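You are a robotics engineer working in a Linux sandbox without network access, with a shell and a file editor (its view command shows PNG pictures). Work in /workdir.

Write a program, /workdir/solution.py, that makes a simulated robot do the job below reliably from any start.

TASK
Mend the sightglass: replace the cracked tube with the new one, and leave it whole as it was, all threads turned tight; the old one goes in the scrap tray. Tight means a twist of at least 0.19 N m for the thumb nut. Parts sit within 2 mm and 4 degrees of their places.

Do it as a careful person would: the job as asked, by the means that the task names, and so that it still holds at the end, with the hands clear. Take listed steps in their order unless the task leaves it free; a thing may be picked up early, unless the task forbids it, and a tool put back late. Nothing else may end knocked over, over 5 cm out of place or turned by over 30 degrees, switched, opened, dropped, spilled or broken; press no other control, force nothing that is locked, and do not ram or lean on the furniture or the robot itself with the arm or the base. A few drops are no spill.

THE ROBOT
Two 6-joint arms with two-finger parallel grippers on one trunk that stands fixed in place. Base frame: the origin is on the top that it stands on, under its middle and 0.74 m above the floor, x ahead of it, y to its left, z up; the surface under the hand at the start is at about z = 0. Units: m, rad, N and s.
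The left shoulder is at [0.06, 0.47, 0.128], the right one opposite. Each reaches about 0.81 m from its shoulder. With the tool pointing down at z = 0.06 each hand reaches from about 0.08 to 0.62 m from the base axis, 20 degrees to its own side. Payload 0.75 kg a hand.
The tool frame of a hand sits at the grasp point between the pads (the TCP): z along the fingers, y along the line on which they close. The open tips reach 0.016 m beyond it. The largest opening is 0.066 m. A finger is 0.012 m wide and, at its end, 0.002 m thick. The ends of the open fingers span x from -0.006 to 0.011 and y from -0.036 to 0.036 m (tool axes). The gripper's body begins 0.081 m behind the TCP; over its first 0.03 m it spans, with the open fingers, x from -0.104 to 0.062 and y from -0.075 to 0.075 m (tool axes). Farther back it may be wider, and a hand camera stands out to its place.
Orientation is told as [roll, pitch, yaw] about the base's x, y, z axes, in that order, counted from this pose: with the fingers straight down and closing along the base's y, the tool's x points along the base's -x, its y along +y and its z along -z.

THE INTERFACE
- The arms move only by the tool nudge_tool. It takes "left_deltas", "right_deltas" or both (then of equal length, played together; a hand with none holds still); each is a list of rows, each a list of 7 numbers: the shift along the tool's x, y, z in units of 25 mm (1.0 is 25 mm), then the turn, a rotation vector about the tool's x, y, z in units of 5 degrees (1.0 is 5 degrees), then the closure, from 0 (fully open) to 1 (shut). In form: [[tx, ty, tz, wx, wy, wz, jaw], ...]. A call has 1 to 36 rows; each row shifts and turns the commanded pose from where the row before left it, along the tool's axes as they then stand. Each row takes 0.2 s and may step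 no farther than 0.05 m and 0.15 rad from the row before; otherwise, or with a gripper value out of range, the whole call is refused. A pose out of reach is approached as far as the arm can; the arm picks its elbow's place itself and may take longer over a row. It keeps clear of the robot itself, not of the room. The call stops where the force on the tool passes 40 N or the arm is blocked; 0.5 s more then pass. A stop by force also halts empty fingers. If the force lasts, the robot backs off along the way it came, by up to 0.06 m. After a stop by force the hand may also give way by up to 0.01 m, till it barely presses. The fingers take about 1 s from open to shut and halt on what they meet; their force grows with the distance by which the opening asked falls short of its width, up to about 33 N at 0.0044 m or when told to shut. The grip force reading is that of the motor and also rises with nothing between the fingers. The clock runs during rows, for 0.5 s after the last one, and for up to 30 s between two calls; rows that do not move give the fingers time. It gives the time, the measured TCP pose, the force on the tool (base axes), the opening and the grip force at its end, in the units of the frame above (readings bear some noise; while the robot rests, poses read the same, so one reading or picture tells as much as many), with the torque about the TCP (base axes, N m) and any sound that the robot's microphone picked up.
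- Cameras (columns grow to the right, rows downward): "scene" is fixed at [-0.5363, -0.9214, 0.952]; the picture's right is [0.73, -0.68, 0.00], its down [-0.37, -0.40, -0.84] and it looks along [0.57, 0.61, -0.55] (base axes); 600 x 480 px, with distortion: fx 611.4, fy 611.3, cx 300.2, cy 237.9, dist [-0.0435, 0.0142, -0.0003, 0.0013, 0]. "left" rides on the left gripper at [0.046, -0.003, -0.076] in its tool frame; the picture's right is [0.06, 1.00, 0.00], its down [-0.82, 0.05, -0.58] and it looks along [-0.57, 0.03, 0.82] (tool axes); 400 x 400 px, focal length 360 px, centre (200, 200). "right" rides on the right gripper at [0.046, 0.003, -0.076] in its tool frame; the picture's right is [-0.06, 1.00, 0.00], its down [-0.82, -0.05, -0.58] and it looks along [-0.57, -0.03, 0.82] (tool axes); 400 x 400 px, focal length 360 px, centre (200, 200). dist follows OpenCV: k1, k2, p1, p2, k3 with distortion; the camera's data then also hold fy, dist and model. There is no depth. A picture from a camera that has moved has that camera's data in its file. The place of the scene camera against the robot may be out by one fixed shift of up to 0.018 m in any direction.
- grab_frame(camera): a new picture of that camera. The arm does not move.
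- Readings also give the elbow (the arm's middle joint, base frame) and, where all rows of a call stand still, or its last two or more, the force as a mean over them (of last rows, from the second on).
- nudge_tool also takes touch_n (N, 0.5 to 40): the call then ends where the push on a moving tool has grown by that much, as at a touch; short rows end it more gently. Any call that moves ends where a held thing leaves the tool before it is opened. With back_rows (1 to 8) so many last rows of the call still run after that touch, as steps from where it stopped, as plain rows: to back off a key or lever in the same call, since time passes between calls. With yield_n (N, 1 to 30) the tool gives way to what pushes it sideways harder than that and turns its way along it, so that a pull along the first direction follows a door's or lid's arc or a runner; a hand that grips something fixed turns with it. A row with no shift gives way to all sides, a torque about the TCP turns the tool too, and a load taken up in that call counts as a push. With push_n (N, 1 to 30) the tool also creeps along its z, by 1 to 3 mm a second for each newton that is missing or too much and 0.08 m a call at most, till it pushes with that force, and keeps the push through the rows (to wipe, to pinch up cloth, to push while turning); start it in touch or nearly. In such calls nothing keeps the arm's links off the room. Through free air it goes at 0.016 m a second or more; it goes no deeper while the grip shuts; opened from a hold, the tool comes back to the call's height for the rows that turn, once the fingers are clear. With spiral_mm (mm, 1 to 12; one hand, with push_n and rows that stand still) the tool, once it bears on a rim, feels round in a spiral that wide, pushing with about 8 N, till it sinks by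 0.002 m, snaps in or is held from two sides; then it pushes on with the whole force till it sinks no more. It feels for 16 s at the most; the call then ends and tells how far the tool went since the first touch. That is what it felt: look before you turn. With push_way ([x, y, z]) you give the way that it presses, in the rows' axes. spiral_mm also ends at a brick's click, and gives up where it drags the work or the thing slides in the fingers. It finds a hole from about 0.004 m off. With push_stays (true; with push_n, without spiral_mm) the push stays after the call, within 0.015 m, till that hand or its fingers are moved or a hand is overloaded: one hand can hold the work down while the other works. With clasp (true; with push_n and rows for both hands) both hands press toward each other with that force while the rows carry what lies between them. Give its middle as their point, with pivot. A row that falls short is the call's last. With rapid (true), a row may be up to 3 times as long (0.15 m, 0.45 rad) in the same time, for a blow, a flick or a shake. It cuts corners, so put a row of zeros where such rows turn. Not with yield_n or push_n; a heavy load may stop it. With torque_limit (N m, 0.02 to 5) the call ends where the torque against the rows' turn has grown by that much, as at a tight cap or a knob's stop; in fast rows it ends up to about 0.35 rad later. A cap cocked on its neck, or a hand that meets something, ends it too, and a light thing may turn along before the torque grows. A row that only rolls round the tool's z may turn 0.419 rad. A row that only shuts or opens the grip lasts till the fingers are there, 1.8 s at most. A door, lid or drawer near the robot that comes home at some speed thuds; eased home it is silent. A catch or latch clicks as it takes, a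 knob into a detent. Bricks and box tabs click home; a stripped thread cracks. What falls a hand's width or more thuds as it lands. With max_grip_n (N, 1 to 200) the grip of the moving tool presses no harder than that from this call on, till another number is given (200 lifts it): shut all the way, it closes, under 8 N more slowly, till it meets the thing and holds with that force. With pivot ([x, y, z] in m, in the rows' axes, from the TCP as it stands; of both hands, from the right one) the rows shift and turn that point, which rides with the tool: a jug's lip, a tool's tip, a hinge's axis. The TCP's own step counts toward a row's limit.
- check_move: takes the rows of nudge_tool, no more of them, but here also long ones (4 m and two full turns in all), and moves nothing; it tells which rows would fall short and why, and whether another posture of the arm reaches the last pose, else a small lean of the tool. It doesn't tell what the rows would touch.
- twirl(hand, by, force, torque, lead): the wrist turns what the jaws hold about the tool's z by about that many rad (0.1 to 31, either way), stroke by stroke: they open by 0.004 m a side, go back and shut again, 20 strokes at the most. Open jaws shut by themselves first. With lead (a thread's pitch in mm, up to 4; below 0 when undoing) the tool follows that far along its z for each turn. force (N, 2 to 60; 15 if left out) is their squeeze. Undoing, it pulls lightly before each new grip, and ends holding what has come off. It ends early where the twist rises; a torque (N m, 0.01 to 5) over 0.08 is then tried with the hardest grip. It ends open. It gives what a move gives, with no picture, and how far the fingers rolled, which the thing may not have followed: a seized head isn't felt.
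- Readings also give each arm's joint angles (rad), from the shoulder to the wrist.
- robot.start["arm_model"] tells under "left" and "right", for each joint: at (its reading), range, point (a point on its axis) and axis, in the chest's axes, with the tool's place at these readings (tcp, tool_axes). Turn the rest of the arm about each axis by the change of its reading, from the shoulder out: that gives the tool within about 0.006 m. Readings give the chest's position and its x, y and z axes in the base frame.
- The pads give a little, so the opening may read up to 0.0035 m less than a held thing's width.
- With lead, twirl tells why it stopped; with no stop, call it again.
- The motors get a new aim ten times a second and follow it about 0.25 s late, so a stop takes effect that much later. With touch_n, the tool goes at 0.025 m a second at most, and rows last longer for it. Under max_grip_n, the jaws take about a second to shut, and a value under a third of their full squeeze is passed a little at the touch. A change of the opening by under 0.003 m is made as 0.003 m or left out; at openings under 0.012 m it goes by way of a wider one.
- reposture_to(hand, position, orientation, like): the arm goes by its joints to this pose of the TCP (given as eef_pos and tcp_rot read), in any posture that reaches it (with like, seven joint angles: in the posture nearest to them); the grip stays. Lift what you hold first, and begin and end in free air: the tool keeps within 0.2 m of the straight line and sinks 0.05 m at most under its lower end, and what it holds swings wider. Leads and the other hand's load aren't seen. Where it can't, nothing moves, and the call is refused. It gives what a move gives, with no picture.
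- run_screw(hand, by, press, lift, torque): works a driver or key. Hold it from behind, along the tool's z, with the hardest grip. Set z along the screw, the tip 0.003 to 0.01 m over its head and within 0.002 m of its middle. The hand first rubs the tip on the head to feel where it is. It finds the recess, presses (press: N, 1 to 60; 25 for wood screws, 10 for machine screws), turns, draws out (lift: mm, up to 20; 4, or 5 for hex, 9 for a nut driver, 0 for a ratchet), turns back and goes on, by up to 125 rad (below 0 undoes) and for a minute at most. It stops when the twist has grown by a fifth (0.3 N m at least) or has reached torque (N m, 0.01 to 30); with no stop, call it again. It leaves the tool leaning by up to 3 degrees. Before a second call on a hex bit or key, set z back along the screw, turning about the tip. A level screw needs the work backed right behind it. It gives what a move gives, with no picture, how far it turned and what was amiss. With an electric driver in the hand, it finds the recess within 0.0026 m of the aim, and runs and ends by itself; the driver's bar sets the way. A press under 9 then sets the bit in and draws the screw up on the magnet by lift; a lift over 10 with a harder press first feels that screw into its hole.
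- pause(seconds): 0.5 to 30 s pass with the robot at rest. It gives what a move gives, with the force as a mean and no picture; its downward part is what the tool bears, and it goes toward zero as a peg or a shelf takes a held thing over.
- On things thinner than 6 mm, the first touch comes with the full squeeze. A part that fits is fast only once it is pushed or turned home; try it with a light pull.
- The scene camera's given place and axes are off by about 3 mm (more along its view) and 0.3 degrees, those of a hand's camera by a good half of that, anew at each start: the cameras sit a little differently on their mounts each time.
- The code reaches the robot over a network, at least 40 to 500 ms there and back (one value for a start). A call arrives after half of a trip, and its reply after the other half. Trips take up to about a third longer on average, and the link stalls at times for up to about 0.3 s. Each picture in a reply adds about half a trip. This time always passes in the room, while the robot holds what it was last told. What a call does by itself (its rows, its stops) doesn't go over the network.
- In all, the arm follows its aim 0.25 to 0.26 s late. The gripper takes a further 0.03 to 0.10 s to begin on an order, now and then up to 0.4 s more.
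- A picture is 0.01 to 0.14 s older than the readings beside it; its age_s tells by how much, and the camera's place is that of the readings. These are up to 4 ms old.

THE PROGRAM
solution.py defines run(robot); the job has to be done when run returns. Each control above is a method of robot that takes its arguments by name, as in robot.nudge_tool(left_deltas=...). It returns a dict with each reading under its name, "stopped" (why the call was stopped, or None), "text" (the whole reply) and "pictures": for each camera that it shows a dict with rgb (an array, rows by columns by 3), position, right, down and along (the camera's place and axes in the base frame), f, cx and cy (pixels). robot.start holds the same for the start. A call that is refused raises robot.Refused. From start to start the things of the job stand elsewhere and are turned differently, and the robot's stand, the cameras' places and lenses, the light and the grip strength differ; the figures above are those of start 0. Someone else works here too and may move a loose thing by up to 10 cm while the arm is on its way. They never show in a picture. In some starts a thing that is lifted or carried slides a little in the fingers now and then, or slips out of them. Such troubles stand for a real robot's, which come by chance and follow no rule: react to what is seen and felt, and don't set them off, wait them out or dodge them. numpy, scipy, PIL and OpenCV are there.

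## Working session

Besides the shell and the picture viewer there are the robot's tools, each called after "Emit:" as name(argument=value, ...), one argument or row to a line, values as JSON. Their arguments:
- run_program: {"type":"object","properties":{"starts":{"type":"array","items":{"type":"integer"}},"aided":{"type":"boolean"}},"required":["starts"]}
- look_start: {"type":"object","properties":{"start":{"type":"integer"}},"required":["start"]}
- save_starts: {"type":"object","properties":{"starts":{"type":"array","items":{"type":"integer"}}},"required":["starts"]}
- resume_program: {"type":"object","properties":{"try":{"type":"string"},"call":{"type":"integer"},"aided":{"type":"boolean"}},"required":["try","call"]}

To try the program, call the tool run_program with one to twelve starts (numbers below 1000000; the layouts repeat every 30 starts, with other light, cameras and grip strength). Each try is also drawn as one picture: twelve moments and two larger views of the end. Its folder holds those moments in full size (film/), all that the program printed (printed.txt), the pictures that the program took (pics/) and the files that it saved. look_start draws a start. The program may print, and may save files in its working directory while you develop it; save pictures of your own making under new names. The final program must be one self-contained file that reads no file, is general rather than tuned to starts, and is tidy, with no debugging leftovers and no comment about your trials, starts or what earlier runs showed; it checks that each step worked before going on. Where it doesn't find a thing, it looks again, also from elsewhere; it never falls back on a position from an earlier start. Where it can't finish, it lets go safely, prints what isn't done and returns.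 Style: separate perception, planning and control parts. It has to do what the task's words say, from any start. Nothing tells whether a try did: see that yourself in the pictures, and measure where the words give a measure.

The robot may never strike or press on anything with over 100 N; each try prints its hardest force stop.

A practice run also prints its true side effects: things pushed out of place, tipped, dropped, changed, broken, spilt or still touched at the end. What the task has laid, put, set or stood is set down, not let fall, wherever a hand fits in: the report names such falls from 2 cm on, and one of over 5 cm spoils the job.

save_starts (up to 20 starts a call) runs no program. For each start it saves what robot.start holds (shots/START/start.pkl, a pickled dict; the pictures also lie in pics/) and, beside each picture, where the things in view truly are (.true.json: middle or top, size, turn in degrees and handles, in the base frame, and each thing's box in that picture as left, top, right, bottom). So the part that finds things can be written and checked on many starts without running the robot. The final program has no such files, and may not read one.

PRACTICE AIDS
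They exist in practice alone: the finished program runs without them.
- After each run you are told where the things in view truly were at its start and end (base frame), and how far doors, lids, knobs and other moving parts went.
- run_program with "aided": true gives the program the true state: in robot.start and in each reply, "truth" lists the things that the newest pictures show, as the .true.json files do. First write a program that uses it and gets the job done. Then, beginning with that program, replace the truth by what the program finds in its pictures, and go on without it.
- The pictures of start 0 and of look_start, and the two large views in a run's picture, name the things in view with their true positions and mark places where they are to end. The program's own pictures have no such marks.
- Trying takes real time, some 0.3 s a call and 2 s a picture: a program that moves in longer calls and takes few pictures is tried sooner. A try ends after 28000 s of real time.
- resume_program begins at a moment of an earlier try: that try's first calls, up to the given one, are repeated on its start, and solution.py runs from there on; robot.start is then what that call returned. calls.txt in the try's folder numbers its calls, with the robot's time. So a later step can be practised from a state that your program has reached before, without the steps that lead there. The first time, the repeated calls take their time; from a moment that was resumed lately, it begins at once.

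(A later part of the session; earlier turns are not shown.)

```bash
cd /workdir; cat src/60_skills.py
```

```text
# --------------------------------------------------------------------------------------
# Control: what a hand can do with the parts
# --------------------------------------------------------------------------------------

class Worker:
    """A hand at the bench."""

    STROKE = 2.85
    NUT_GRIP = 0.043
    TIGHT = 0.36
    NUDGES = np.array([(0, 0), (0, 0), (1, 0), (-1, 0), (0, 1), (0, -1),
                       (1, 1), (-1, -1), (1, -1), (-1, 1)])

    # How deep a part sinks into its seat, how far above that the hand stops to look,
    # the force that presses the part home, and how near home it then has to be.
    SEATINGS = {OLD_TUBE: (0.012, 0.030, 10, 0.0025), NEW_TUBE: (0.008, 0.040, 10, 0.0025),
                UPPER_SEAL: (0.008, 0.025, 5, 0.0055), FLANGE: (0.019, 0.012, 5, 0.0025),
                NUT: (0.008, 0.012, 9, 0.004)}

    def __init__(self, hand, bench):
        self.hand, self.bench = hand, bench
        self.trail = []

    # ---- getting about

    def travel(self, goal):
        """Take the hand to goal; if it meets something on the way, try once more, higher up."""
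        hand, stops = self.hand, 0
        for _ in range(3):
            for way in routes(self.bench, hand, goal, stops * 0.035, self.trail):
                path = hand.path(way)
                if path and not hand.objections(path):
                    break
            else:
                break
            trail, self.trail = self.trail, []
            if hand.follow(path, rest=2):
                self.trail = (trail + way)[-16:]
                return
            stops += bool(hand.reply["stopped"])
            if stops > 1:
                break
        raise Unreachable(f"the {hand.side} hand finds no way")

    def withdraw(self):
        self.travel(pointing_down(self.hand.chain.points[0] * (1, 1, 0) + (0.17, 0, 0.33), 0))

    def best_of(self, part, poses, ignored=(), rise=CARRYING_HEIGHT, T=None):
        """The best of these poses for a hand round a part; the flange keeps its heading."""
        T = part.T if T is None else T
        liked = part.same_turn(T) if part.shape is FLANGE and part.hold is not None else None
        return best_pose(self.bench, self.hand, poses, swept_hull(part.opening), [part, *ignored],
                         rise, liked, T)

    def grip_at_seat(self, glass, part, yaws, seat):
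        poses = [part.grip_pose(yaw, seat) for yaw in yaws]
        return self.best_of(part, poses, [glass.tube, glass.upper_seal, glass.flange], 0.06, seat)

    # ---- looking

    def calibrate(self, stand, tube, looks, enough):
        """Look at the glass from several sides, to learn where the hand truly is."""
        hand = self.hand
        calibration = hand.calibration
        calibration.restart(stand)
        for turn, z, back in looks:
            stand, first = calibration.stand(), not calibration.sightings
            yaw = hand.bearing(stand) + turn
            look = pointing_down(stand[:3, 3] + (0, 0, z) - back * direction(yaw), yaw)
            if self.bench.clearance(apply(look, hand.hull())) < 0.016:
                continue
            try:
                self.travel(look)
            except Unreachable:
                continue
            view = hand.view(spread=spread(0.015, 4 * DEG) if first else spread(0.004, 1.5 * DEG))
            bodies, expected = Glass(stand, tube).bodies(), view.T
            if first:
                scales, rolls = np.linspace(0.88, 1.12, 7), np.linspace(-0.12, 0.12, 7)
                align_roughly(view, bodies, view, 90, scales, rolls)
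            else:
                align_roughly(view, bodies, view, 20)
            fit([view], bodies, 5.0, {view: expected})
            if support(bodies) > SURE:
                calibration.add(hand.q, view)
            if len(calibration.sightings) == enough:
                break
        return len(calibration.sightings) > enough / 2

    def sight(self, glass, loose=(), picture=None):
        """Fit the glass to a picture; gives the shift from the bench's frame to the hand's.

        The parts named as loose may sit a little off their seats, and are moved to fit.
        """
        view = self.hand.view(picture, spread(0.7 * MM, 0.15 * DEG))
        expected, bodies = view.T, list(dict.fromkeys([*glass.bodies(), *loose]))
        for part in loose:
            part.spread = spread((1.5 * MM, 1.5 * MM, 1.0 * MM), (0.5 * DEG, 0.5 * DEG, 0))
        fit([view], bodies, 5.0, screens=[self.hand.load] if self.hand.load else [])
        for part in loose:
            part.spread = None
        return expected @ inverse(view.T)

    def sees_seated(self, glass, part, within=1.8 * MM):
        """Whether a picture shows the part where it belongs."""
        part.T = home = glass.home(part)
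        self.sight(glass, [part])
        miss, part.T = gap(home, part.T), home
        return part.support > 0.4 and np.hypot(*miss[:2]) < within and abs(miss[2]) < 3 * MM

    def see_hold(self):
        """Find how the load sits in the fingers; gives the picture."""
        hand, part = self.hand, self.hand.load
        picture = hand.picture()
        view = View(picture, hand.calibration.mount)
        view.mask_fingers(np.eye(4), hand.opening)
        part.hold = find_hold(view, part)
        return picture

    def locate(self, part, view, centre, reach):
        """Look in a view for a part that is on the table within reach of centre."""
        places = self.bench.free_places(part, centre, reach, 2 * MM)
        others = self.bench.without(part)
        found = find_on_table([view], part.shape, places, others)
        if part.shape is UPPER_SEAL:
            found += find_on_table([view], UPTURNED_SEAL, places, others)
        if part.shape in ON_ITS_SIDE and not surest(found, 0.6):
            found += find_on_table([view], part.shape, places, others, toppled=True)
        unmoved = [body for body in found if np.linalg.norm(gap(part.T, body.T)[:3]) < 6 * MM]
        best = surest(found) or surest(unmoved, 0.4)
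        if best:
            part.settle_at(best.T)
            part.upturned = best.shape is UPTURNED_SEAL
        return bool(best)

    def look_at(self, place, height):
        """A view of a place on the table, or None if the hand cannot get one."""
        self.hand.jaw = 0.0
        try:
            self.travel(vantage(self.bench, self.hand, place, height))
        except Unreachable:
            return None
        return self.hand.view()

    def roam(self, centre, height=0.22, step=0.12):
        """Views of the table with the places that they show, ever farther from centre."""
        places = grid(centre * (1, 1, 0), 4 * step, step)
        for place in sorted(places, key=lambda place: np.linalg.norm(place - centre)):
            if 0.1 < self.hand.radius(pose(place)) < 0.6 and abs(place[0] - 0.12) < 0.32:
                view = self.look_at(place, height)
                if view:
                    yield view, place

    def seek(self, part):
        for view, place in self.roam(part.T[:3, 3]):
            if self.locate(part, view, place, 0.14):
                return
        raise Unfinished(f"the {part.name} is not to be found")

    def back_off(self, part):
        """Open and lift the hand that has lost a part, which has then fallen from about there."""
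        hand = self.hand
        lost = hand.T @ part.hold
        part.T, part.upturned = upright(*lost[:2, 3], 0, heading(lost)), False
        hand.grip(part.opening)
        with suppress(Unreachable):
            hand.move(raised(hand.T, 0.02), step=0.007)

    def sees_on_glass(self, glass, part):
        """Whether a lost part has fallen onto the glass."""
        hand, stand, lost, views = self.hand, glass.stand.T, part.T, []
        part.T, hand.jaw = raised(glass.seat(part), 0.02), 0.0
        for yaw in hand.bearing(stand) + np.array([-0.5, 0.7]):
            self.travel(pointing_down(stand[:3, 3] + (0, 0, 0.25) - 0.045 * direction(yaw), yaw))
            views.append(hand.view())
        rise = glass.seat(part)[2, 3] + self.SEATINGS[part.shape][0] - glass.home(part)[2, 3]
        found = find_on_glass(views, part, glass, rise)
        part.T = found.T if found else lost
        if found:
            glass.add(part)
        return bool(found)

    # ---- taking and putting

    def grasp(self, part, grip):
        """Come down on a part and shut the jaws; False if they do not hold it."""
        hand = self.hand
        hand.grip(part.opening)
        arrived = hand.descend(grip)
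        if not arrived:
            self.bench.snags.append(grip)
        if not (arrived and part.fills(hand.grip(0))):
            hand.grip(part.opening)
            hand.move(raised(hand.T, 0.05), step=0.01)
            return False
        part.hold = inverse(hand.T) @ part.T
        part.hold[1, 3] -= apply(part.hold, (0, 0, part.height - FINGER_TIP))[1] + part.offset[1]
        hand.load = part
        return True

    def take_from_table(self, part):
        hand = self.hand
        for _ in range(8):
            grip = self.best_of(part, table_grips(part))
            above = grip @ pose((0, 0, -max(0.07, CARRYING_HEIGHT + FINGER_TIP - grip[2, 3])))
            hand.jaw, before = 0.0, part.T
            try:
                self.travel(above)
            except Unreachable:
                self.bench.snags.append(grip)
                continue
            seen = self.locate(part, hand.view(), before[:3, 3], 0.11)
            if not seen:
                self.seek(part)
            step = gap(before, part.T) * (1, 1, 1, 1, 1, part.shape is FLANGE or part.toppled)
            if np.linalg.norm(step[:3]) > 0.01 or np.linalg.norm(step[3:]) > 20 * DEG:
                continue
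            if not seen:
                self.travel(above)
            shift = displaced(before, step * (1, 1, 1, 0, 0, 1)) @ inverse(before)
            if self.grasp(part, shift @ grip):
                hand.move(raised(hand.T, 0.015), step=0.005)
                return
        raise Unfinished(f"the {part.name} could not be taken")

    def draw_out(self, height):
        """Lift the load straight up, as long as it comes easily."""
        hand, start = self.hand, self.hand.T
        for z in np.arange(3, height / MM + 3, 3.5) * MM:
            hand.move(raised(start, z), rest=2)
            if hand.push() < -20:
                hand.pressing = True
                hand.relax()
                return False
        return True

    def grip_in_glass(self, glass, part, yaws):
        """Grip a part that sits in the glass; a tube that leans is gripped along its own axis."""
        hand = self.hand
        for _ in range(3):
            grip = self.grip_at_seat(glass, part, yaws, part.T)
            hand.jaw = 0.0
            self.travel(raised(grip, 0.06))
            picture = hand.picture()
            part.T = self.sight(glass, [part], picture) @ part.T
            grip = part.grip_pose(heading(grip))
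            doubtful = part.shape in TUBES and part.support < 0.65
            leaning = doubtful and find_leaning(hand.view(picture), part, [glass.stand])
            if leaning:
                part.T = leaning.T
                grips = [part.T @ part.grip_pose(yaw, np.eye(4)) for yaw in ANY_YAW]
                grip = self.best_of(part, grips, [glass.lower_seal], 0.06)
                self.travel(grip @ pose((0, 0, -0.06)))
            if self.grasp(part, grip):
                glass.remove(part)
                return
            if leaning:
                part.T = glass.seat(part)
        raise Unfinished(f"the {part.name} could not be gripped")

    def take_from_glass(self, glass, part, yaws, depth):
        """Lift a part off the glass, where it is held by depth of overlap."""
        for _ in range(3):
            self.grip_in_glass(glass, part, yaws)
            if self.draw_out(depth):
                return
            self.hand.press(raised(self.hand.T, -depth), 5)
            self.release()
            glass.add(part)
        raise Unfinished(f"the {part.name} does not come off")

    def put_back(self, grip):
        """Lower the load to where it was gripped, feeling round for its seat, and let go."""
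        hand = self.hand
        for nudge in np.roll(self.NUDGES, -1, axis=0):
            goal = pose((*nudge * 2 * MM, 0)) @ grip
            hand.descend(raised(goal, 0.011))
            hand.press(raised(goal, -3 * MM), 5)
            if hand.T[2, 3] < grip[2, 3] + 2 * MM:
                break
        self.release()

    def lifts_tube(self, glass, rise):
        """Whether the tube has come up by rise with the held upper seal."""
        tube, picture, supports = glass.tube, self.hand.picture(), []
        if tube.shape is OLD_TUBE:
            return amber_fills(self.hand.view(picture), glass.upper_seal)
        for z in (rise, 0):
            tube.T = raised(glass.home(tube), z)
            self.sight(glass, [tube], picture)
            supports.append(tube.support)
        tube.T = glass.home(tube)
        return supports[0] > supports[1] + 0.04

    def take_seal_off(self, glass):
        """Lift the upper seal off; if the tube comes with it, put both back and grip elsewhere."""
        seal = glass.upper_seal
        for skew in (0, 0, 0, 15, 0, 15, 0):
            self.take_from_glass(glass, seal, glass.rod_yaws[0] + ANY_YAW[::2] + skew * DEG, 0.02)
            grip = seal.T @ inverse(seal.hold)
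            was_on_tube = np.linalg.norm(gap(seal.T, glass.home(seal))[:3]) < 8 * MM
            if not (was_on_tube and self.lifts_tube(glass, self.hand.T[2, 3] - grip[2, 3])):
                return
            self.put_back(grip)
            glass.add(seal)
            self.bench.snags.append(grip)
        raise Unfinished("the upper seal does not come off the tube")

    def rock_out(self, glass):
        """Tip the held tube over the edge of its foot, so that its seal lets go, and lift it."""
        hand, tube = self.hand, self.hand.load
        hand.press(raised(hand.T, -6 * MM), 7)
        start, edge = hand.T, pose((-0.022, 0, tube.height))
        for angle in np.arange(3 * DEG, 11.9 * DEG - tilt(start), 3 * DEG):
            tipped = start @ edge @ pose(axes=rot((0, angle, 0))) @ inverse(edge)
            hand.move(raised(tipped, -2 * MM), rest=2)
            hand.pressing = True
            hand.press(raised(tipped, -6 * MM), 10)
        hand.relax()
        self.draw_out(0.014)
        above = tube.held_pose(heading(start), raised(glass.seat(tube), 0.044))
        hand.through([raised(start, 0.026), above], step=0.005, rest=2)

    def has_lower_seal(self, glass, spot):
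        """Whether the seal came with the held tube, as seen over its seat or over a bare spot."""
        tube, view = self.hand.load, self.hand.view(self.see_hold())
        if seal_clings(view, tube) or seat_is_empty(view, glass.lower_seal, tube):
            return True
        try:
            return wears_seal(self.hover(spot)[1], tube)
        except Unreachable:
            return False

    def take_tube_out(self, glass, tube, spot):
        """Lift a tube out of the glass, toward a spot, and leave the lower seal behind."""
        yaws = glass.rod_yaws[:1]
        for _ in range(12):
            self.grip_in_glass(glass, tube, yaws)
            self.rock_out(glass)
            if not self.has_lower_seal(glass, spot):
                return
            self.insert(glass, yaws)
            self.release()
            tube.T = glass.seat(tube)
            glass.add(tube)
        raise Unfinished("the lower seal does not stay in its seat")

    def release(self):
        hand, part = self.hand, self.hand.load
        hand.relax()
        part.T, hand.load = hand.T @ part.hold, None
        hand.grip(part.opening)
        hand.move(raised(hand.T, 0.035), step=0.007)

    def hover(self, spot, ignored=()):
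        """Bring the load over a spot; gives the tool's pose for standing it there, and a view."""
        part = self.hand.load
        goal = self.best_of(part, placings(self.bench, self.hand, spot), ignored, T=spot)
        rest = goal @ part.hold
        self.travel(raised(goal, 0.055))
        view = self.hand.view(self.see_hold())
        return rest @ inverse(part.hold), view

    def set_down(self, goal):
        """Lower the load till it stands, and let go; False if it does not come to stand at goal."""
        hand, part = self.hand, self.hand.load
        for height in (0.032, 0.005):
            rests = not hand.descend(raised(goal, height), 2 * MM)
            if rests:
                break
        if not (rests or hand.press(raised(goal, -0.022), 4)) or hand.T[2, 3] > goal[2, 3] + 0.016:
            hand.move(raised(goal, 0.055), step=0.007)
            return False
        self.release()
        rest = goal @ part.hold
        part.T = displaced(rest, gap(rest, part.T) * (1, 1, 0, 0, 0, 1))
        return True

    def set_down_here(self):
        """Lower the load straight down till it stands on something, and let go."""
        self.hand.press(at_height(self.hand.T, 0.015), 4, step=3 * MM)
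        self.release()

    def turn_over(self, seal):
        """Stand an upturned seal on its edge, and push it on over with the fingertips."""
        hand, yaw = self.hand, turning_yaw(self.bench, self.hand, seal, seal.T, 0.0)
        if yaw is None:
            return
        hand.jaw = 0.0
        self.travel(quarter_turn(at_height(seal.T, 0.06), yaw)[-1])
        if not self.locate(seal, hand.view(), seal.T[:3, 3], 0.012):
            return
        flat, on_edge, aloft = (quarter_turn(at_height(seal.T, z), yaw)
                                for z in (0.005, 0.024, 0.045))
        hand.through(aloft[::-1], step=0.008)
        if hand.descend(flat[0], within=MM) and hand.grip(0) > 0.01:
            hand.through(aloft, step=0.008)
            if hand.descend(raised(on_edge[-1], 8 * MM), within=MM):
                hand.press(on_edge[-1], 4)
            hand.relax()
            hand.grip(JAW_TRAVEL)
            behind, beyond = (pointing_down(seal.T[:3, 3] + way * direction(yaw), yaw)
                              for way in (-0.027, 0.015))
            hand.through([aloft[-1], at_height(behind, 0.065), at_height(behind, 0.05)], step=0.006)
            hand.grip(0.024)
            hand.move(at_height(beyond, 0.05), step=0.003, rest=2)
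            seal.T = pose(0.025 * direction(yaw)) @ seal.T
        hand.grip(JAW_TRAVEL)
        hand.move(raised(hand.T, 0.04), step=0.007)

    def insert(self, glass, yaws):
        """Put the load into its seat in the glass; gives the tool's pose for that."""
        hand, part = self.hand, self.hand.load
        depth, above, force, within = self.SEATINGS[part.shape]
        loose = [glass.tube] if part.shape is UPPER_SEAL else []
        grip = self.grip_at_seat(glass, part, yaws, glass.seat(part))
        self.travel(raised(grip, depth + above))
        is_tube = part.shape in TUBES
        twists = np.array([0, 7, -7, 0] if is_tube else [0]) * DEG
        for count, (twist, nudge) in enumerate(product(twists, self.NUDGES), 1):
            seat = self.sight(glass, loose, self.see_hold()) @ glass.seat(part)
            yaw = heading(grip) + twist
            if part.shape is FLANGE:
                yaw += wrapped(part.same_turn(seat) - yaw, THIRDS[1])
            goal = part.held_pose(yaw, pose((*nudge * 1.3 * MM, 0)) @ seat)
            if hand.descend(raised(goal, depth + 3 * MM)):
                hand.press(raised(goal, -3 * MM), force)
            if hand.T[2, 3] < goal[2, 3] + within:
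                return goal
            hand.move(raised(goal, depth + 0.012), step=0.004, rest=2)
            if is_tube and count % len(self.NUDGES) == 0:
                self.rub_seal_in(part.held_pose(yaw, seat))
        raise Unfinished(f"the {part.name} does not go into its seat")

    def rub_seal_in(self, goal):
        """Rub the held tube round on a lower seal that lies askew, till that drops into place."""
        hand = self.hand
        hand.descend(raised(goal, 0.018))
        hand.press(goal, 4)
        first = hand.T[2, 3]
        for angle in np.arange(0, 3 * TURN, 60 * DEG):
            aim = pose(5 * MM * direction(angle)) @ goal
            hand.move(at_height(aim, hand.T[2, 3] - MM * (hand.push() < 5)), rest=2)
            hand.pressing = True
            if hand.T[2, 3] < first - 1.8 * MM:
                break
        hand.move(raised(goal, 0.024), step=0.004, rest=2)

    def centre_tube(self, glass):
        """Lift the seated tube a little and lower it again, till it is on the axis of the glass."""
        hand, tube = self.hand, self.hand.load
        hand.relax()
        height = hand.T[2, 3] + 1.5 * MM
        for _ in range(8):
            self.sight(glass, [tube])
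            miss = gap(tube.T, glass.stand.T)[:3] * (1, 1, 0)
            if np.linalg.norm(miss) < 0.7 * MM:
                return
            goal = tube.held_pose(heading(hand.T), pose(miss) @ hand.T @ tube.hold)
            hand.move(at_height(goal, height + 2.5 * MM), rest=2)
            hand.descend(at_height(goal, height), within=0.4 * MM)

    def true_up(self, glass):
        """Look at the standing tube; while it is off the axis, grip it again and centre it."""
        hand, tube = self.hand, glass.tube
        for _ in range(3):
            grip = self.grip_at_seat(glass, tube, glass.rod_yaws, glass.home(tube))
            hand.jaw = 0.0
            self.travel(raised(grip, 0.04))
            if self.sees_seated(glass, tube, 0.9 * MM):
                return
            self.grip_in_glass(glass, tube, glass.rod_yaws)
            self.centre_tube(glass)
            self.release()
            glass.add(tube)
        tube.T = glass.home(tube)

    def press_seal_home(self, glass):
        """Push the upper seal down on the tube with both fingertips."""
        hand, seal = self.hand, glass.upper_seal
        yaw = heading(self.grip_at_seat(glass, glass.tube, glass.rod_yaws, glass.tube.T))
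        goal = pointing_down(apply(glass.home(seal), (0, 0, 0.011 + FINGER_TIP)), yaw)
        hand.grip(0.04)
        self.travel(raised(goal, 0.025))
        goal = self.sight(glass, [seal]) @ goal
        if hand.descend(raised(goal, 0.008), within=MM):
            hand.press(raised(goal, -2 * MM), 6)
        hand.move(raised(goal, 0.03), step=0.007)

    # ---- threads

    def centre_on(self, nut):
        """Bring the tool over a nut; never too low, where the fingers would meet the flange."""
        hand = self.hand
        for _ in range(4):
            goal = pointing_down(nut.T[:3, 3] + (0, 0, self.NUT_GRIP), heading(hand.T))
            miss = gap(goal, hand.T)[:3] / MM
            if np.hypot(*miss[:2]) < 1.3 and -1.3 < miss[2] < 2.2 and tilt(hand.T) < DEG:
                return
            hand.move(goal, rest=2)
            hand.relax()
        if hand.T[2, 3] < goal[2, 3] - 1.3 * MM:
            hand.move(raised(goal, 3 * MM), rest=2)
            hand.relax()

    def stroke(self, nut, start, by, **options):
        """Let go of a nut, roll back to start, grip it and turn it; gives the turns made."""
        hand = self.hand
        hand.jaw = 1 - nut.opening / JAW_TRAVEL
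        if hand.T[2, 3] < nut.T[2, 3] + self.NUT_GRIP - 1.3 * MM:
            self.centre_on(nut)
        hand.roll(start)
        self.centre_on(nut)
        hand.jaw, before = 1.0, hand.q[5]
        hand.roll(np.clip(before + by, -self.STROKE, self.STROKE), **options)
        turns = (hand.q[5] - before) / TURN if nut.fills(hand.opening) else 0.0
        nut.T = at_height(nut.T, min(nut.T[2, 3] + turns * PITCH, THREAD_START))
        return turns

    def reach_nut(self, glass, nut, roll):
        """Bring the open fingers round a nut on its rod."""
        hand = self.hand
        nut.T, yaw = glass.home(nut), hand.bearing(nut.T) + roll
        hand.jaw = 1 - nut.opening / JAW_TRAVEL
        self.travel(pointing_down(nut.T[:3, 3] + (0, 0, self.NUT_GRIP + 0.03), yaw))
        nut.T = upright(*apply(self.sight(glass), nut.T[:3, 3]))
        hand.descend(pointing_down(nut.T[:3, 3] + (0, 0, self.NUT_GRIP), yaw), within=MM)
        hand.relax()

    def unscrew(self, glass, nut):
        hand, turns = self.hand, 0.0
        self.reach_nut(glass, nut, 0.0)
        for _ in range(12):
            turns += self.stroke(nut, -self.STROKE, TURN)
            if turns > 6.2:
                nut.hold = inverse(hand.T) @ nut.T
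                if self.draw_out(ROD_TOP - THREAD_START + 3 * MM):
                    hand.load = nut
                    glass.remove(nut)
                    return
        raise Unfinished("a thumb nut does not come off")

    def screw_on(self, glass):
        """Set the held nut on its rod and spin it down to just above the flange."""
        hand, nut, turns = self.hand, self.hand.load, 5.6
        nut.T = self.insert(glass, ANY_YAW) @ nut.hold
        hand.load = None
        hand.relax()
        while turns > 0.03:
            turns += self.stroke(nut, self.STROKE, -turns * TURN, torque_limit=0.25)
            if hand.reply["stopped"] or not nut.fills(hand.opening):
                break
        self.leave_nut(nut)

    def feels_tight(self):
        """Turn a gripped nut on in small steps, as long as it resists; True once it is tight."""
        hand, felt = self.hand, []
        for _ in range(14):
            hand.send([[0, 0, 0, 0, 0, 0.025 / (5 * DEG), 1.0]] + hand.still(1))
            felt.append(hand.reading("ft_torque")[2])
            if len(felt) > 2 and not 0.13 < np.mean(felt[-2:]) < self.TIGHT:
                break
        return np.mean(felt[-2:]) >= self.TIGHT

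    def tighten(self, glass, nut, angle):
        """Give a nut at most this much more of a turn; True if it was tight already."""
        hand = self.hand
        self.reach_nut(glass, nut, angle / 2)
        hand.grip(0)
        start = hand.q[5]
        tight = self.feels_tight()
        if not tight and not hand.roll(start - angle, 0.1, torque_limit=0.2):
            tight = self.feels_tight()
        turned = start - hand.q[5]
        self.leave_nut(nut)
        return tight and turned < 15 * DEG

    def leave_nut(self, nut):
        hand = self.hand
        hand.send([[0, 0, 0, 0, 0, -0.03 / (5 * DEG), 1.0]])
        hand.grip(nut.opening)
        hand.move(raised(hand.T, 0.03), step=0.007)
```

```bash
cd /workdir; cat src/20_parts.py; cat /tmp/s2.py; cat /tmp/e4.py; cat dev/trace.py
```

```text
# --------------------------------------------------------------------------------------
# The parts. Each has its origin in the middle of its foot.
# --------------------------------------------------------------------------------------

THIRDS = np.arange(3) * 120 * DEG
ROD_PLACES = [0.044 * direction(angle) for angle in THIRDS]
NUT_SEAT, THREAD_START, ROD_TOP, PITCH = 0.146, 0.152, 0.160, 0.001
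TRAY_FLOOR = 0.004


def polygon(corners, contrast=0):
    return Shape(lines=[(corners[k - 1], corners[k], contrast) for k in range(len(corners))])


def box(half_x, half_y, top):
    corners = [(x * half_x, y * half_y, top) for x, y in ((1, 1), (-1, 1), (-1, -1), (1, -1))]
    block = np.r_[np.eye(3), -np.eye(3)[:2]], np.array([half_x, half_y, top, half_x, half_y])
    return polygon(corners) + Shape(blocks=[block])


def nut_shape():
    knob, stem, foot, neck, top = 0.0125, 0.0075, 0.009, 0.0225, 0.036
    return Shape([(0, 0, 0, 0.012, neck, top), (0, 0, 0, stem, 0, neck), (0, 0, 0, foot, 0, 0.003)],
                 [(0, 0, 0.012, top, 1), (0, 0, knob, neck, 1), (0, 0, foot, 0.002, 0)],
                 [(0, 0, knob, 0.024, 0.035, 1), (0, 0, stem, 0.004, neck, 0)])


def flange_shape():
    bore, lip, rim = 0.0173, 0.0252, 0.0539
    return Shape([(0, 0, bore, rim, 0.005, 0.011), (0, 0, bore, 0.0193, 0.011, 0.030),
                  (0, 0, bore, lip, 0.030, 0.0337)],
                 [(0, 0, rim, 0.011, 0), (0, 0, rim, 0.005, 0), (0, 0, lip, 0.0337, 0),
                  (0, 0, bore, 0.0337, 1)]
                 + [(x, y, 0.0034, 0.011, 0) for x, y, _ in ROD_PLACES])


def stand_shape():
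    rim, rod, shelf = 0.0539, 0.0029, 0.0594
    rods = Shape([(x, y, 0, rod, shelf, ROD_TOP) for x, y, _ in ROD_PLACES],
                 [(x, y, rod, ROD_TOP - 0.0003, 0) for x, y, _ in ROD_PLACES],
                 [(x, y, rod, shelf, ROD_TOP, 0) for x, y, _ in ROD_PLACES])
    return rods + box(0.0601, 0.0697, 0.006) + Shape(
        [(0, 0, 0, rim, 0.0535, shelf), (0, 0, 0, 0.02, 0, 0.0535)], [(0, 0, rim, shelf, 0)])


def seal_shapes():
    """A seal with its lip up, and one with its lip down."""
    hole, skirt, outer, lip, top = 0.0179, 0.0225, 0.025, 0.003, 0.011
    wall = Shape([(0, 0, skirt, outer, 0, top)], [(0, 0, outer, top, 0), (0, 0, outer, 0, 0)])
    lip_up, lip_down = (
        Shape([(0, 0, hole, outer, z, z + lip)], [(0, 0, hole, z + lip, 0), (0, 0, hole, z, 0)])
        for z in (top - lip, 0))
    return wall + lip_up, wall + lip_down + Shape(circles=[(0, 0, skirt, top, 0)])


def tube_shape(clear):
    inner, outer, top = 0.0183, 0.0219, 0.0755
    rings = [(0, 0, outer, z, BLUE_LINE) for z in (0.0147, 0.038, 0.0623)]
    mouth = [(0, 0, inner, top, 0)]
    return Shape([(0, 0, inner, outer, 0, top)],
                 [(0, 0, outer, top, 0), (0, 0, outer, 0, 0)] + (rings if clear else mouth),
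                 [(0, 0, outer, 0, top, 0)], opaque=not clear)


def leaflet_shape():
    half, front, ridge, top = 0.21, -0.096, 0.055, 0.265
    face = np.array([0, -top, ridge - front]) / np.hypot(top, ridge - front)
    normals = np.array([face, (1, 0, 0), (-1, 0, 0), (0, 1, 0), (0, 0, 1)])
    corners = [(-half, front, 0.004), (half, front, 0.004), (half, ridge, top), (-half, ridge, top)]
    offsets = np.array([face @ corners[0], half, half, -front, top])
    return polygon(corners) + Shape(blocks=[(normals, offsets)])


NUT, FLANGE, STAND = nut_shape(), flange_shape(), stand_shape()
NEW_TUBE, OLD_TUBE = TUBES = tube_shape(True), tube_shape(False)
UPPER_SEAL, UPTURNED_SEAL = seal_shapes()
LOWER_SEAL = Shape([(0, 0, 0.0225, 0.025, 0, 0.011)])
TRAY, LEAFLET = box(0.0746, 0.0597, 0.036), leaflet_shape()
MAST = Shape([(0, 0, 0, 0.047, 0, 0.05), (0, 0, 0, 0.033, 0, 0.11)]
             + [(0.023 - z / 3, 0, 0, 0.025, z, z + 0.05) for z in np.arange(0.11, 0.5, 0.05)])
BELL = Shape([(0, 0, 0, 0.032, 0, 0.032)])
ARM_BASE = Shape([(0, 0, 0, 0.10, 0, 0.02), (0, 0, 0, 0.062, 0, 0.18)])

# How a part lies that has toppled: its top toward x, and the place to grip it over the origin.
ON_ITS_SIDE = {shape: pose((0, 0, z), rot((0, angle * DEG, 0))) @ pose((0, 0, -grip))
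               for shape, z, angle, grip in ((NUT, 0.0135, 81, 0.029), (NEW_TUBE, 0.022, 90, 0.038),
                                             (OLD_TUBE, 0.022, 90, 0.038))}

# The outline of one finger as its camera sees it, in tool axes, from its gripping face.
FINGER = np.array([[17.3, 23.8, -30.0], [8.2, 3.1, 16.5], [8.2, 0.0, 16.5],
                   [-1.5, 0.0, 16.5], [-21.7, 5.7, -40.0]]) * MM
FINGER_TIP = 0.0165
PADS = np.array([0, 0, FINGER_TIP / 2])
JAW_TRAVEL = 0.066


def finger_outlines(opening):
    return [FINGER * (1, side, 1) + (0, side * opening / 2, 0) for side in (-1, 1)]


def fingers_shape(opening):
    return Shape(lines=[(outline[k], outline[k + 1], 0)
                        for outline in finger_outlines(opening) for k in (0, 2, 3)])


def hand_hull(opening):
    """Points on the fingers and under the gripper's body, in tool axes."""
    tip = np.linspace((8, 3, 16), (-2, 3, 16), 5)
    root = np.linspace((25, 45, -81), (-36, 45, -81), 5)
    finger = np.linspace(tip, root, 12).reshape(-1, 3) * MM + (0, opening / 2, 0)
    return np.concatenate([finger, finger * (1, -1, 1),
                           grid((-0.021, 0, -0.081), (0.083, 0.075), 0.015),
                           grid((-0.025, 0, -0.115), (0.105, 0.075), 0.03)])


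def swept_hull(opening):
    """Points on the hand and in the space that it comes through, with a margin round its body."""
    body = [grid((-0.021, 0, -z), (0.091, 0.084), 0.014) for z in np.arange(0.081, 0.2, 0.014)]
    return np.concatenate([hand_hull(opening), hand_hull(opening) - (0, 0, 0.09), *body])


class Part(Body):
    """A thing that the hands handle, with the way it is gripped.

    The TCP stands height above its foot and offset from its axis, in tool axes. The jaws
    come down with the given opening and read between the two widths when they hold it.
    """

    GRIPS = {NUT: (0.039, (0, 0, 0), 0.036, (0.0215, 0.0275)),
             FLANGE: (0.036, (0, 0, 0), 0.066, (0.0453, 0.0513)),
             NEW_TUBE: (0.075, (0, 0, 0), 0.058, (0.0397, 0.0457)),
             OLD_TUBE: (0.075, (0, 0, 0), 0.056, (0.0397, 0.0457)),
             UPPER_SEAL: (0.023, (-0.0033, 0.0215, 0), 0.022, (0.004, 0.01))}

    def __init__(self, name, shape, T):
        super().__init__(shape, T)
        self.name = name
        self.height, self.offset, self.opening = self.GRIPS[shape][:3]
        self.hold, self.upturned = None, False

    @property
    def widths(self):
        """An upturned seal offers the fingers only its thin skirt."""
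        return (0.0006, 0.01) if self.upturned else self.GRIPS[self.shape][3]

    def fills(self, opening):
        return self.widths[0] < opening < self.widths[1]

    @property
    def toppled(self):
        return tilt(self.T) > 45 * DEG

    def settle_at(self, T):
        """Take on the pose T, or one that looks the same and is turned less from the last."""
        if tilt(T) < 45 * DEG:
            alike = [T @ upright(0, 0, 0, turn) for turn in THIRDS]
        else:
            side = ON_ITS_SIDE[self.shape]
            turns = [0] if self.shape is NUT else [0, np.pi]
            alike = [T @ inverse(side) @ upright(0, 0, 0, turn) @ side for turn in turns]
        self.T = min(alike, key=lambda T: np.linalg.norm(gap(self.T, T)[3:]))

    def same_turn(self, T):
        """The heading of the hand for holding the part at T just as it last held it."""
        return heading(T @ inverse(self.hold))

    def grip_pose(self, yaw, T=None, lean=0.0):
        """The tool's pose for gripping the part where it is, or where it would be at T."""
        middle = apply(self.T if T is None else T, (0, 0, self.height))
        leaning = pose(PADS, rot((0, lean, 0))) @ pose(-PADS)
        return pointing_down(middle, yaw) @ leaning @ pose(self.offset)

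    def side_grips(self, T, grips):
        """The tool's poses for gripping the part on its side at T, for each turn and lean."""
        side = ON_ITS_SIDE[self.shape]
        middle = apply(T, (0, 0, -side[0, 3] / side[0, 2]))
        return [pointing_down(middle, heading(T) + turn) @ pose(axes=rot((0, lean, 0)))
                @ pose(-PADS) for turn, lean in grips]

    def held_pose(self, yaw, T):
        """The tool's pose, turned to yaw, that holds the part upright at T."""
        tool = inverse(self.hold)
        return upright(*T[:3, 3], yaw - heading(tool)) @ tool


class Glass:
    """The sight glass and the parts that sit in it."""

    SEATS = {OLD_TUBE: 0.061, NEW_TUBE: 0.061, UPPER_SEAL: 0.129, FLANGE: 0.136}

    def __init__(self, stand, tube=OLD_TUBE):
        self.stand = Body(STAND, stand)
        self.lower_seal = Body(LOWER_SEAL, raised(stand, 0.058))
        self.tube = Part("cracked tube", tube, raised(stand, self.SEATS[tube]))
        self.upper_seal = Part("upper seal", UPPER_SEAL, raised(stand, self.SEATS[UPPER_SEAL]))
        self.flange = Part("top flange", FLANGE, raised(stand, self.SEATS[FLANGE]))
        self.nuts = [Part("thumb nut", NUT, stand @ pose(place + (0, 0, NUT_SEAT)))
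                     for place in ROD_PLACES]
        self.rod_yaws = heading(stand) + THIRDS
        self.seated = [self.tube, self.upper_seal, self.flange, *self.nuts]

    def seat(self, part):
        """Where a part belongs; for a nut, where it meets the thread of its rod."""
        if part.shape is NUT:
            return self.stand.T @ pose(ROD_PLACES[self.nuts.index(part)] + (0, 0, THREAD_START))
        if part.shape is UPPER_SEAL:
            return pose(apply(self.tube.T, (0, 0, self.SEATS[UPPER_SEAL] - self.SEATS[NEW_TUBE])))
        return self.home(part)

    def home(self, part):
        """Where a part is to end."""
        if part.shape is NUT:
            return at_height(self.seat(part), NUT_SEAT)
        return raised(self.stand.T, self.SEATS[part.shape])

    def bodies(self):
        return [self.stand, self.lower_seal, *self.seated]

    def remove(self, part):
        self.seated.remove(part)

    def add(self, part):
        self.seated.append(part)
def setup2(robot,run,ck):
    global _log,SAVE
    now=robot.start
    robot=_log=Log(robot,None)
    job,k0=restore(robot,run,ck)
    for w in (job.left,job.right):
        h=w.hand; h.note(now); h.jaw=0.0; h.load=None
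        h.lead=np.clip(h.felt_lead(),-h.BAND,h.BAND); h.pressing=False
    return job
def run(robot):
    job=setup2(robot,'163_start365',423); g=job.glass; left=job.left; seal=g.upper_seal
    g.add(seal); left.hand.jaw=1-.04/.066
    print(left.sees_seated(g,seal)); job.park(seal); left.true_up(g)
    for s in (job.put_seal_on,job.put_flange_on):
        say('=====',s.__name__); s()
    print(''.join(l[:160] for l in open('say.txt') if 'FAILED' in l or 'NOTE' in l or '====' in l or 'CENTRE' in l))

# ---- tracing wrappers (dev only)
_fit=fit; _nfit=[0]; SAVE=True
def fit(views,bodies,blur=4.0,anchors=None,screens=()):
    before={i:(anchors or {}).get(i,i.T) for i in [*views,*bodies] if i.spread is not None}
    _fit(views,bodies,blur,anchors,screens)
    if _log is None: return
    import inspect
    say('  fit',inspect.stack()[1].function,' '.join('%s:%.2f/%d'%(getattr(b,'name','b')[:7].replace(' ','_'),b.support,b.points) for b in bodies if b.points),*[('view' if isinstance(i,View) else 'body')+str(gap(T,i.T)*np.r_[[1e3]*3,[1/DEG]*3]) for i,T in before.items()])
    if SAVE:
        _nfit[0]+=1; os.makedirs('fits',exist_ok=True)
        im=cv2.resize(views[0].rgb,None,fx=1.25,fy=1.25,interpolation=cv2.INTER_CUBIC); im=(255*(im/255.)**0.7).astype(np.uint8)
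        for b in bodies:
            o=Outline(views[0],b,[*bodies,*screens])
            if not len(o.own): continue
            o.search(5)
            for u,k in zip(o.pixels,o.match(1.0)[1]): cv2.circle(im,tuple(np.round((u+.5)*1.25-.5).astype(int).tolist()),1,(0,255,0) if k>.5 else (255,0,0),-1)
        cv2.putText(im,'%d %s'%(_log.n,inspect.stack()[1].function),(5,15),0,0.5,(255,255,0))
        cv2.imwrite('fits/%04d_%03d.jpg'%(_log.n,_nfit[0]),im[...,::-1])
_send=Hand.send
def _traced_send(self,rows,**o):
    ok=_send(self,rows,**o); r=self.reply
    e=[x for x in extra(r) if x.strip() and not x.startswith(('stopped in row','stops so far'))]
    if e or (r['stopped'] and 'torque grew' not in r['stopped']): say('  !!',r['stopped'] or '',e)
    return ok
Hand.send=_traced_send
def _wrap(cls,name,fmt=None):
    f=getattr(cls,name)
    def g(self,*a,**k):
        r=f(self,*a,**k)
        if _log is not None:
            h=self if isinstance(self,Hand) else self.hand
            part=[x.name for x in a if isinstance(x,Part)]
            goal=[x for x in a if isinstance(x,np.ndarray) and x.shape==(4,4)]
            say(name,part or '', r if isinstance(r,(bool,float,np.bool_)) else '','t%.0f'%h.reply['t'],'p',h.T[:3,3]*1e3,'yaw%.0f'%(heading(h.T)/DEG),('miss %s'%(gap(goal[0],h.T)*np.r_[[1e3]*3,[1/DEG]*3])) if goal and cls is Hand else '','w%.1f'%(h.opening*1e3),'Fz%.0f'%h.reading('contact_force')[2],'Tz%.2f'%h.reading('ft_torque')[2],tr(h.load or (a[0] if a and isinstance(a[0],Part) else None),h))
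        return r
    setattr(cls,name,g)
def tr(part,h):
    if part is None or not _log.truth: return ''
    c=(h.T@part.hold if h.load is part else part.T)[:3,3]; nm=part.name.replace('upper ','rubber ').replace('lower ','rubber ')
    L=[t for t in _log.truth if t['name']==nm and 'centre' in t]
    if not L: return ''
    t=min(L,key=lambda t:np.linalg.norm(t['centre']-c)); return 'TRUE %s foot %s tilt %s'%(t['centre'][:2],t['foot_top_z'][0],t['tilt'])
for n in ('descend','press'): _wrap(Hand,n)
for n in ('grasp','draw_out','release','screw_on','press_seal_home','tighten','unscrew','locate','insert','set_down'): _wrap(Worker,n)
def drive(robot,resume=None,until=99,replay=None):
    global _log
    robot=_log=Log(robot,replay)
    if resume: job,k0=restore(robot,*resume)
    else: job,k0=Job(robot),0
    for k,step in enumerate(job.steps()):
        if k0<=k<=until:
            say('=====',step.__name__)
            try: step()
            except Exception as e:
                import traceback; say('FAILED',repr(e),' < '.join('%s:%d'%(f.name,f.lineno) for f in traceback.extract_tb(e.__traceback__)[::-1] if f.name not in('g','_traced_send'))); return job
            checkpoint(robot,(job,k+1),step.__name__)
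    return job

_fh=find_hold
def find_hold(view,part):
    T=_fh(view,part); g=gap(part.hold,T)*np.r_[[1e3]*3,[1/DEG]*3]
    say('  hold',part.name,g,'NOTE slid' if abs(g[:3]).max()>4 or abs(g[3:5]).max()>3 else ''); return T
_fl=find_large
def find_large(views,shape,*a):
    b=_fl(views,shape,*a); say('  large',shape is TRAY,b and (round(b.support,2),b.T[:2,3],round(heading(b.T)/DEG)),'' if b and b.support>.55 else 'NOTE weak'); return b
_sc=seal_clings
def seal_clings(view,tube):
    c=_sc(view,tube)
    if c: say('NOTE cling')
    return c
_tr=Worker.back_off
def _trace(self,part):
    say('NOTE dropped',part.name,(self.hand.T@part.hold)[:3,3]*1e3,[(t['centre'],t['tilt']) for t in _log.truth or [] if t['name'][-4:]==part.name[-4:]]); _tr(self,part)
Worker.back_off=_trace
_og=Worker.sees_on_glass
def _ong(self,glass,part):
    r=_og(self,glass,part); say('NOTE on glass',r,part.T[:3,3]*1e3,'tilt',tilt(part.T)/DEG); return r
Worker.sees_on_glass=_ong
_ha=holds_amber
def holds_amber(view,tray):
    r=_ha(view,tray); say('amber',r,[apply(inverse(tray.T),p)[:2]*1e3 for p in coloured_places(view,AMBER,0.035,width=0.025)]); return r
_ro=Bench.rule_out
def _rule(self,spot): say('  ruled out',spot[:2,3]); _ro(self,spot)
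Bench.rule_out=_rule
_sk=Worker.seek
def _seek(self,part):
    b=part.T[:3,3]; _sk(self,part); say('NOTE' if np.linalg.norm(b-part.T[:3,3])>.02 else '','seek',part.name,b*1e3,part.T[:3,3]*1e3)
Worker.seek=_seek
_ft=Worker.feels_tight
def _feels(self):
    r=_ft(self); say('   felt',r,self.hand.reading('ft_torque')[2]); return r
Worker.feels_tight=_feels

_ss=Worker.sees_seated
def _sees(self,glass,part,*a):
    r=_ss(self,glass,part,*a); say('' if r else 'NOTE','seated',part.name,r,'%.2f'%part.support,tr(part,self.hand)); return r
Worker.sees_seated=_sees

_sis=seat_is_empty
def seat_ratio(view,seal,tube):
    eye=apply(inverse(seal.T),view.T[:3,3]); front=np.arctan2(eye[1],eye[0])
    arc,flanks=(direction(front+np.array(a)*DEG) for a in (range(-44,45,4),(-100,-90,-80,80,90,100)))
    rings=[apply(seal.T,r*arc+(0,0,0.003)) for r in (0.0205,0.022,0.0235)]; rings=[g[in_sight(view,g,[tube])] for g in rings]
    return np.round([view.shade(g)/view.shade(apply(seal.T,0.042*flanks)) if len(g)>2 else -1 for g in rings],2)
def seat_is_empty(view,seal,tube):
    r=_sis(view,seal,tube); say('NOTE' if r else '','empty',r,seat_ratio(view,seal,tube)); return r

def dense_hand(w):
    tip=np.linspace((8,0,16),(-2,0,16),6); root=np.linspace((25,0,-81),(-36,0,-81),6); P=[]
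    for f in (0,.5,1):
        P.append(np.linspace(tip+(0,3*f,0),root+(0,45*f,0),26).reshape(-1,3)*MM+(0,w/2,0))
    P=np.concatenate(P)
    return np.concatenate([P,P*(1,-1,1),grid((-0.021,0,-0.081),(0.083,0.075),0.0075),grid((-0.025,0,-0.115),(0.105,0.075),0.015)])
_fo=Hand.follow
def _follow(self,path,*a,**k):
    import inspect
    f=inspect.stack()[1]
    if f.function=='travel' and _log is not None:
        bench=f.frame.f_locals['self'].bench; Q=[self.q,*path]; w0=self.opening; w1=w0 if self.load else (1-self.jaw)*JAW_TRAVEL; c=[]
        for i in range(2*len(path)+1):
            T=self.calibration.tool((Q[i//2]+Q[(i+1)//2])/2); H=dense_hand(w0+(w1-w0)*min(1,i/10))
            if self.load: H=np.r_[H,apply(self.load.hold,self.load.shape.hull())]
            c.append(bench.clearance(apply(T,H),self.load))
        c=np.array(c)*1e3
        if c.min()<min(7,c[0]-1.5,c[-1]-1.5): say('NOTE near miss %.0f at %d/%d ends %.0f %.0f'%(c.min(),c.argmin(),len(c),c[0],c[-1]),inspect.stack()[2].function)
    return _fo(self,path,*a,**k)
Hand.follow=_follow

_sg=Worker.sight
def _sight(self,glass,loose=(),picture=None):
    r=_sg(self,glass,loose,picture)
    import inspect
    if inspect.stack()[1].function in ('centre_tube','_ss','sees_seated'):
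        p=loose[-1]; say('CENTRE',inspect.stack()[1].function,p.name,gap(glass.stand.T,p.T)[:3]*1e3,'%.2f/%d'%(p.support,p.points),'handz %.1f'%(self.hand.T[2,3]*1e3),'Fz%.0f'%self.hand.force[2],tr(p,self.hand))
    return r
Worker.sight=_sight

_ws=wears_seal
def wears_seal(view,tube):
    r=_ws(view,tube); say('NOTE' if r else '','wears',r); return r
_fle=find_leaning
def find_leaning(view,tube,screens):
    b=_fle(view,tube,screens); say('NOTE leaning',b and (tilt(b.T)/DEG,b.support),tube.support); return b
_lt=Worker.lifts_tube
def _lifts(self,glass,rise):
    r=_lt(self,glass,rise); t=[(t['centre'][2],t['tilt']) for t in _log.truth or [] if 'tube' in t['name'] and t['centre'][2]>.08]
    say('NOTE' if r or (t and t[0][0]>.0995) else '','lifts',r,'%.1f'%(rise*1e3),'w%.1f'%(self.hand.opening*1e3),'yaw%.0f'%(heading(self.hand.T)/DEG),t); return r
Worker.lifts_tube=_lifts
```

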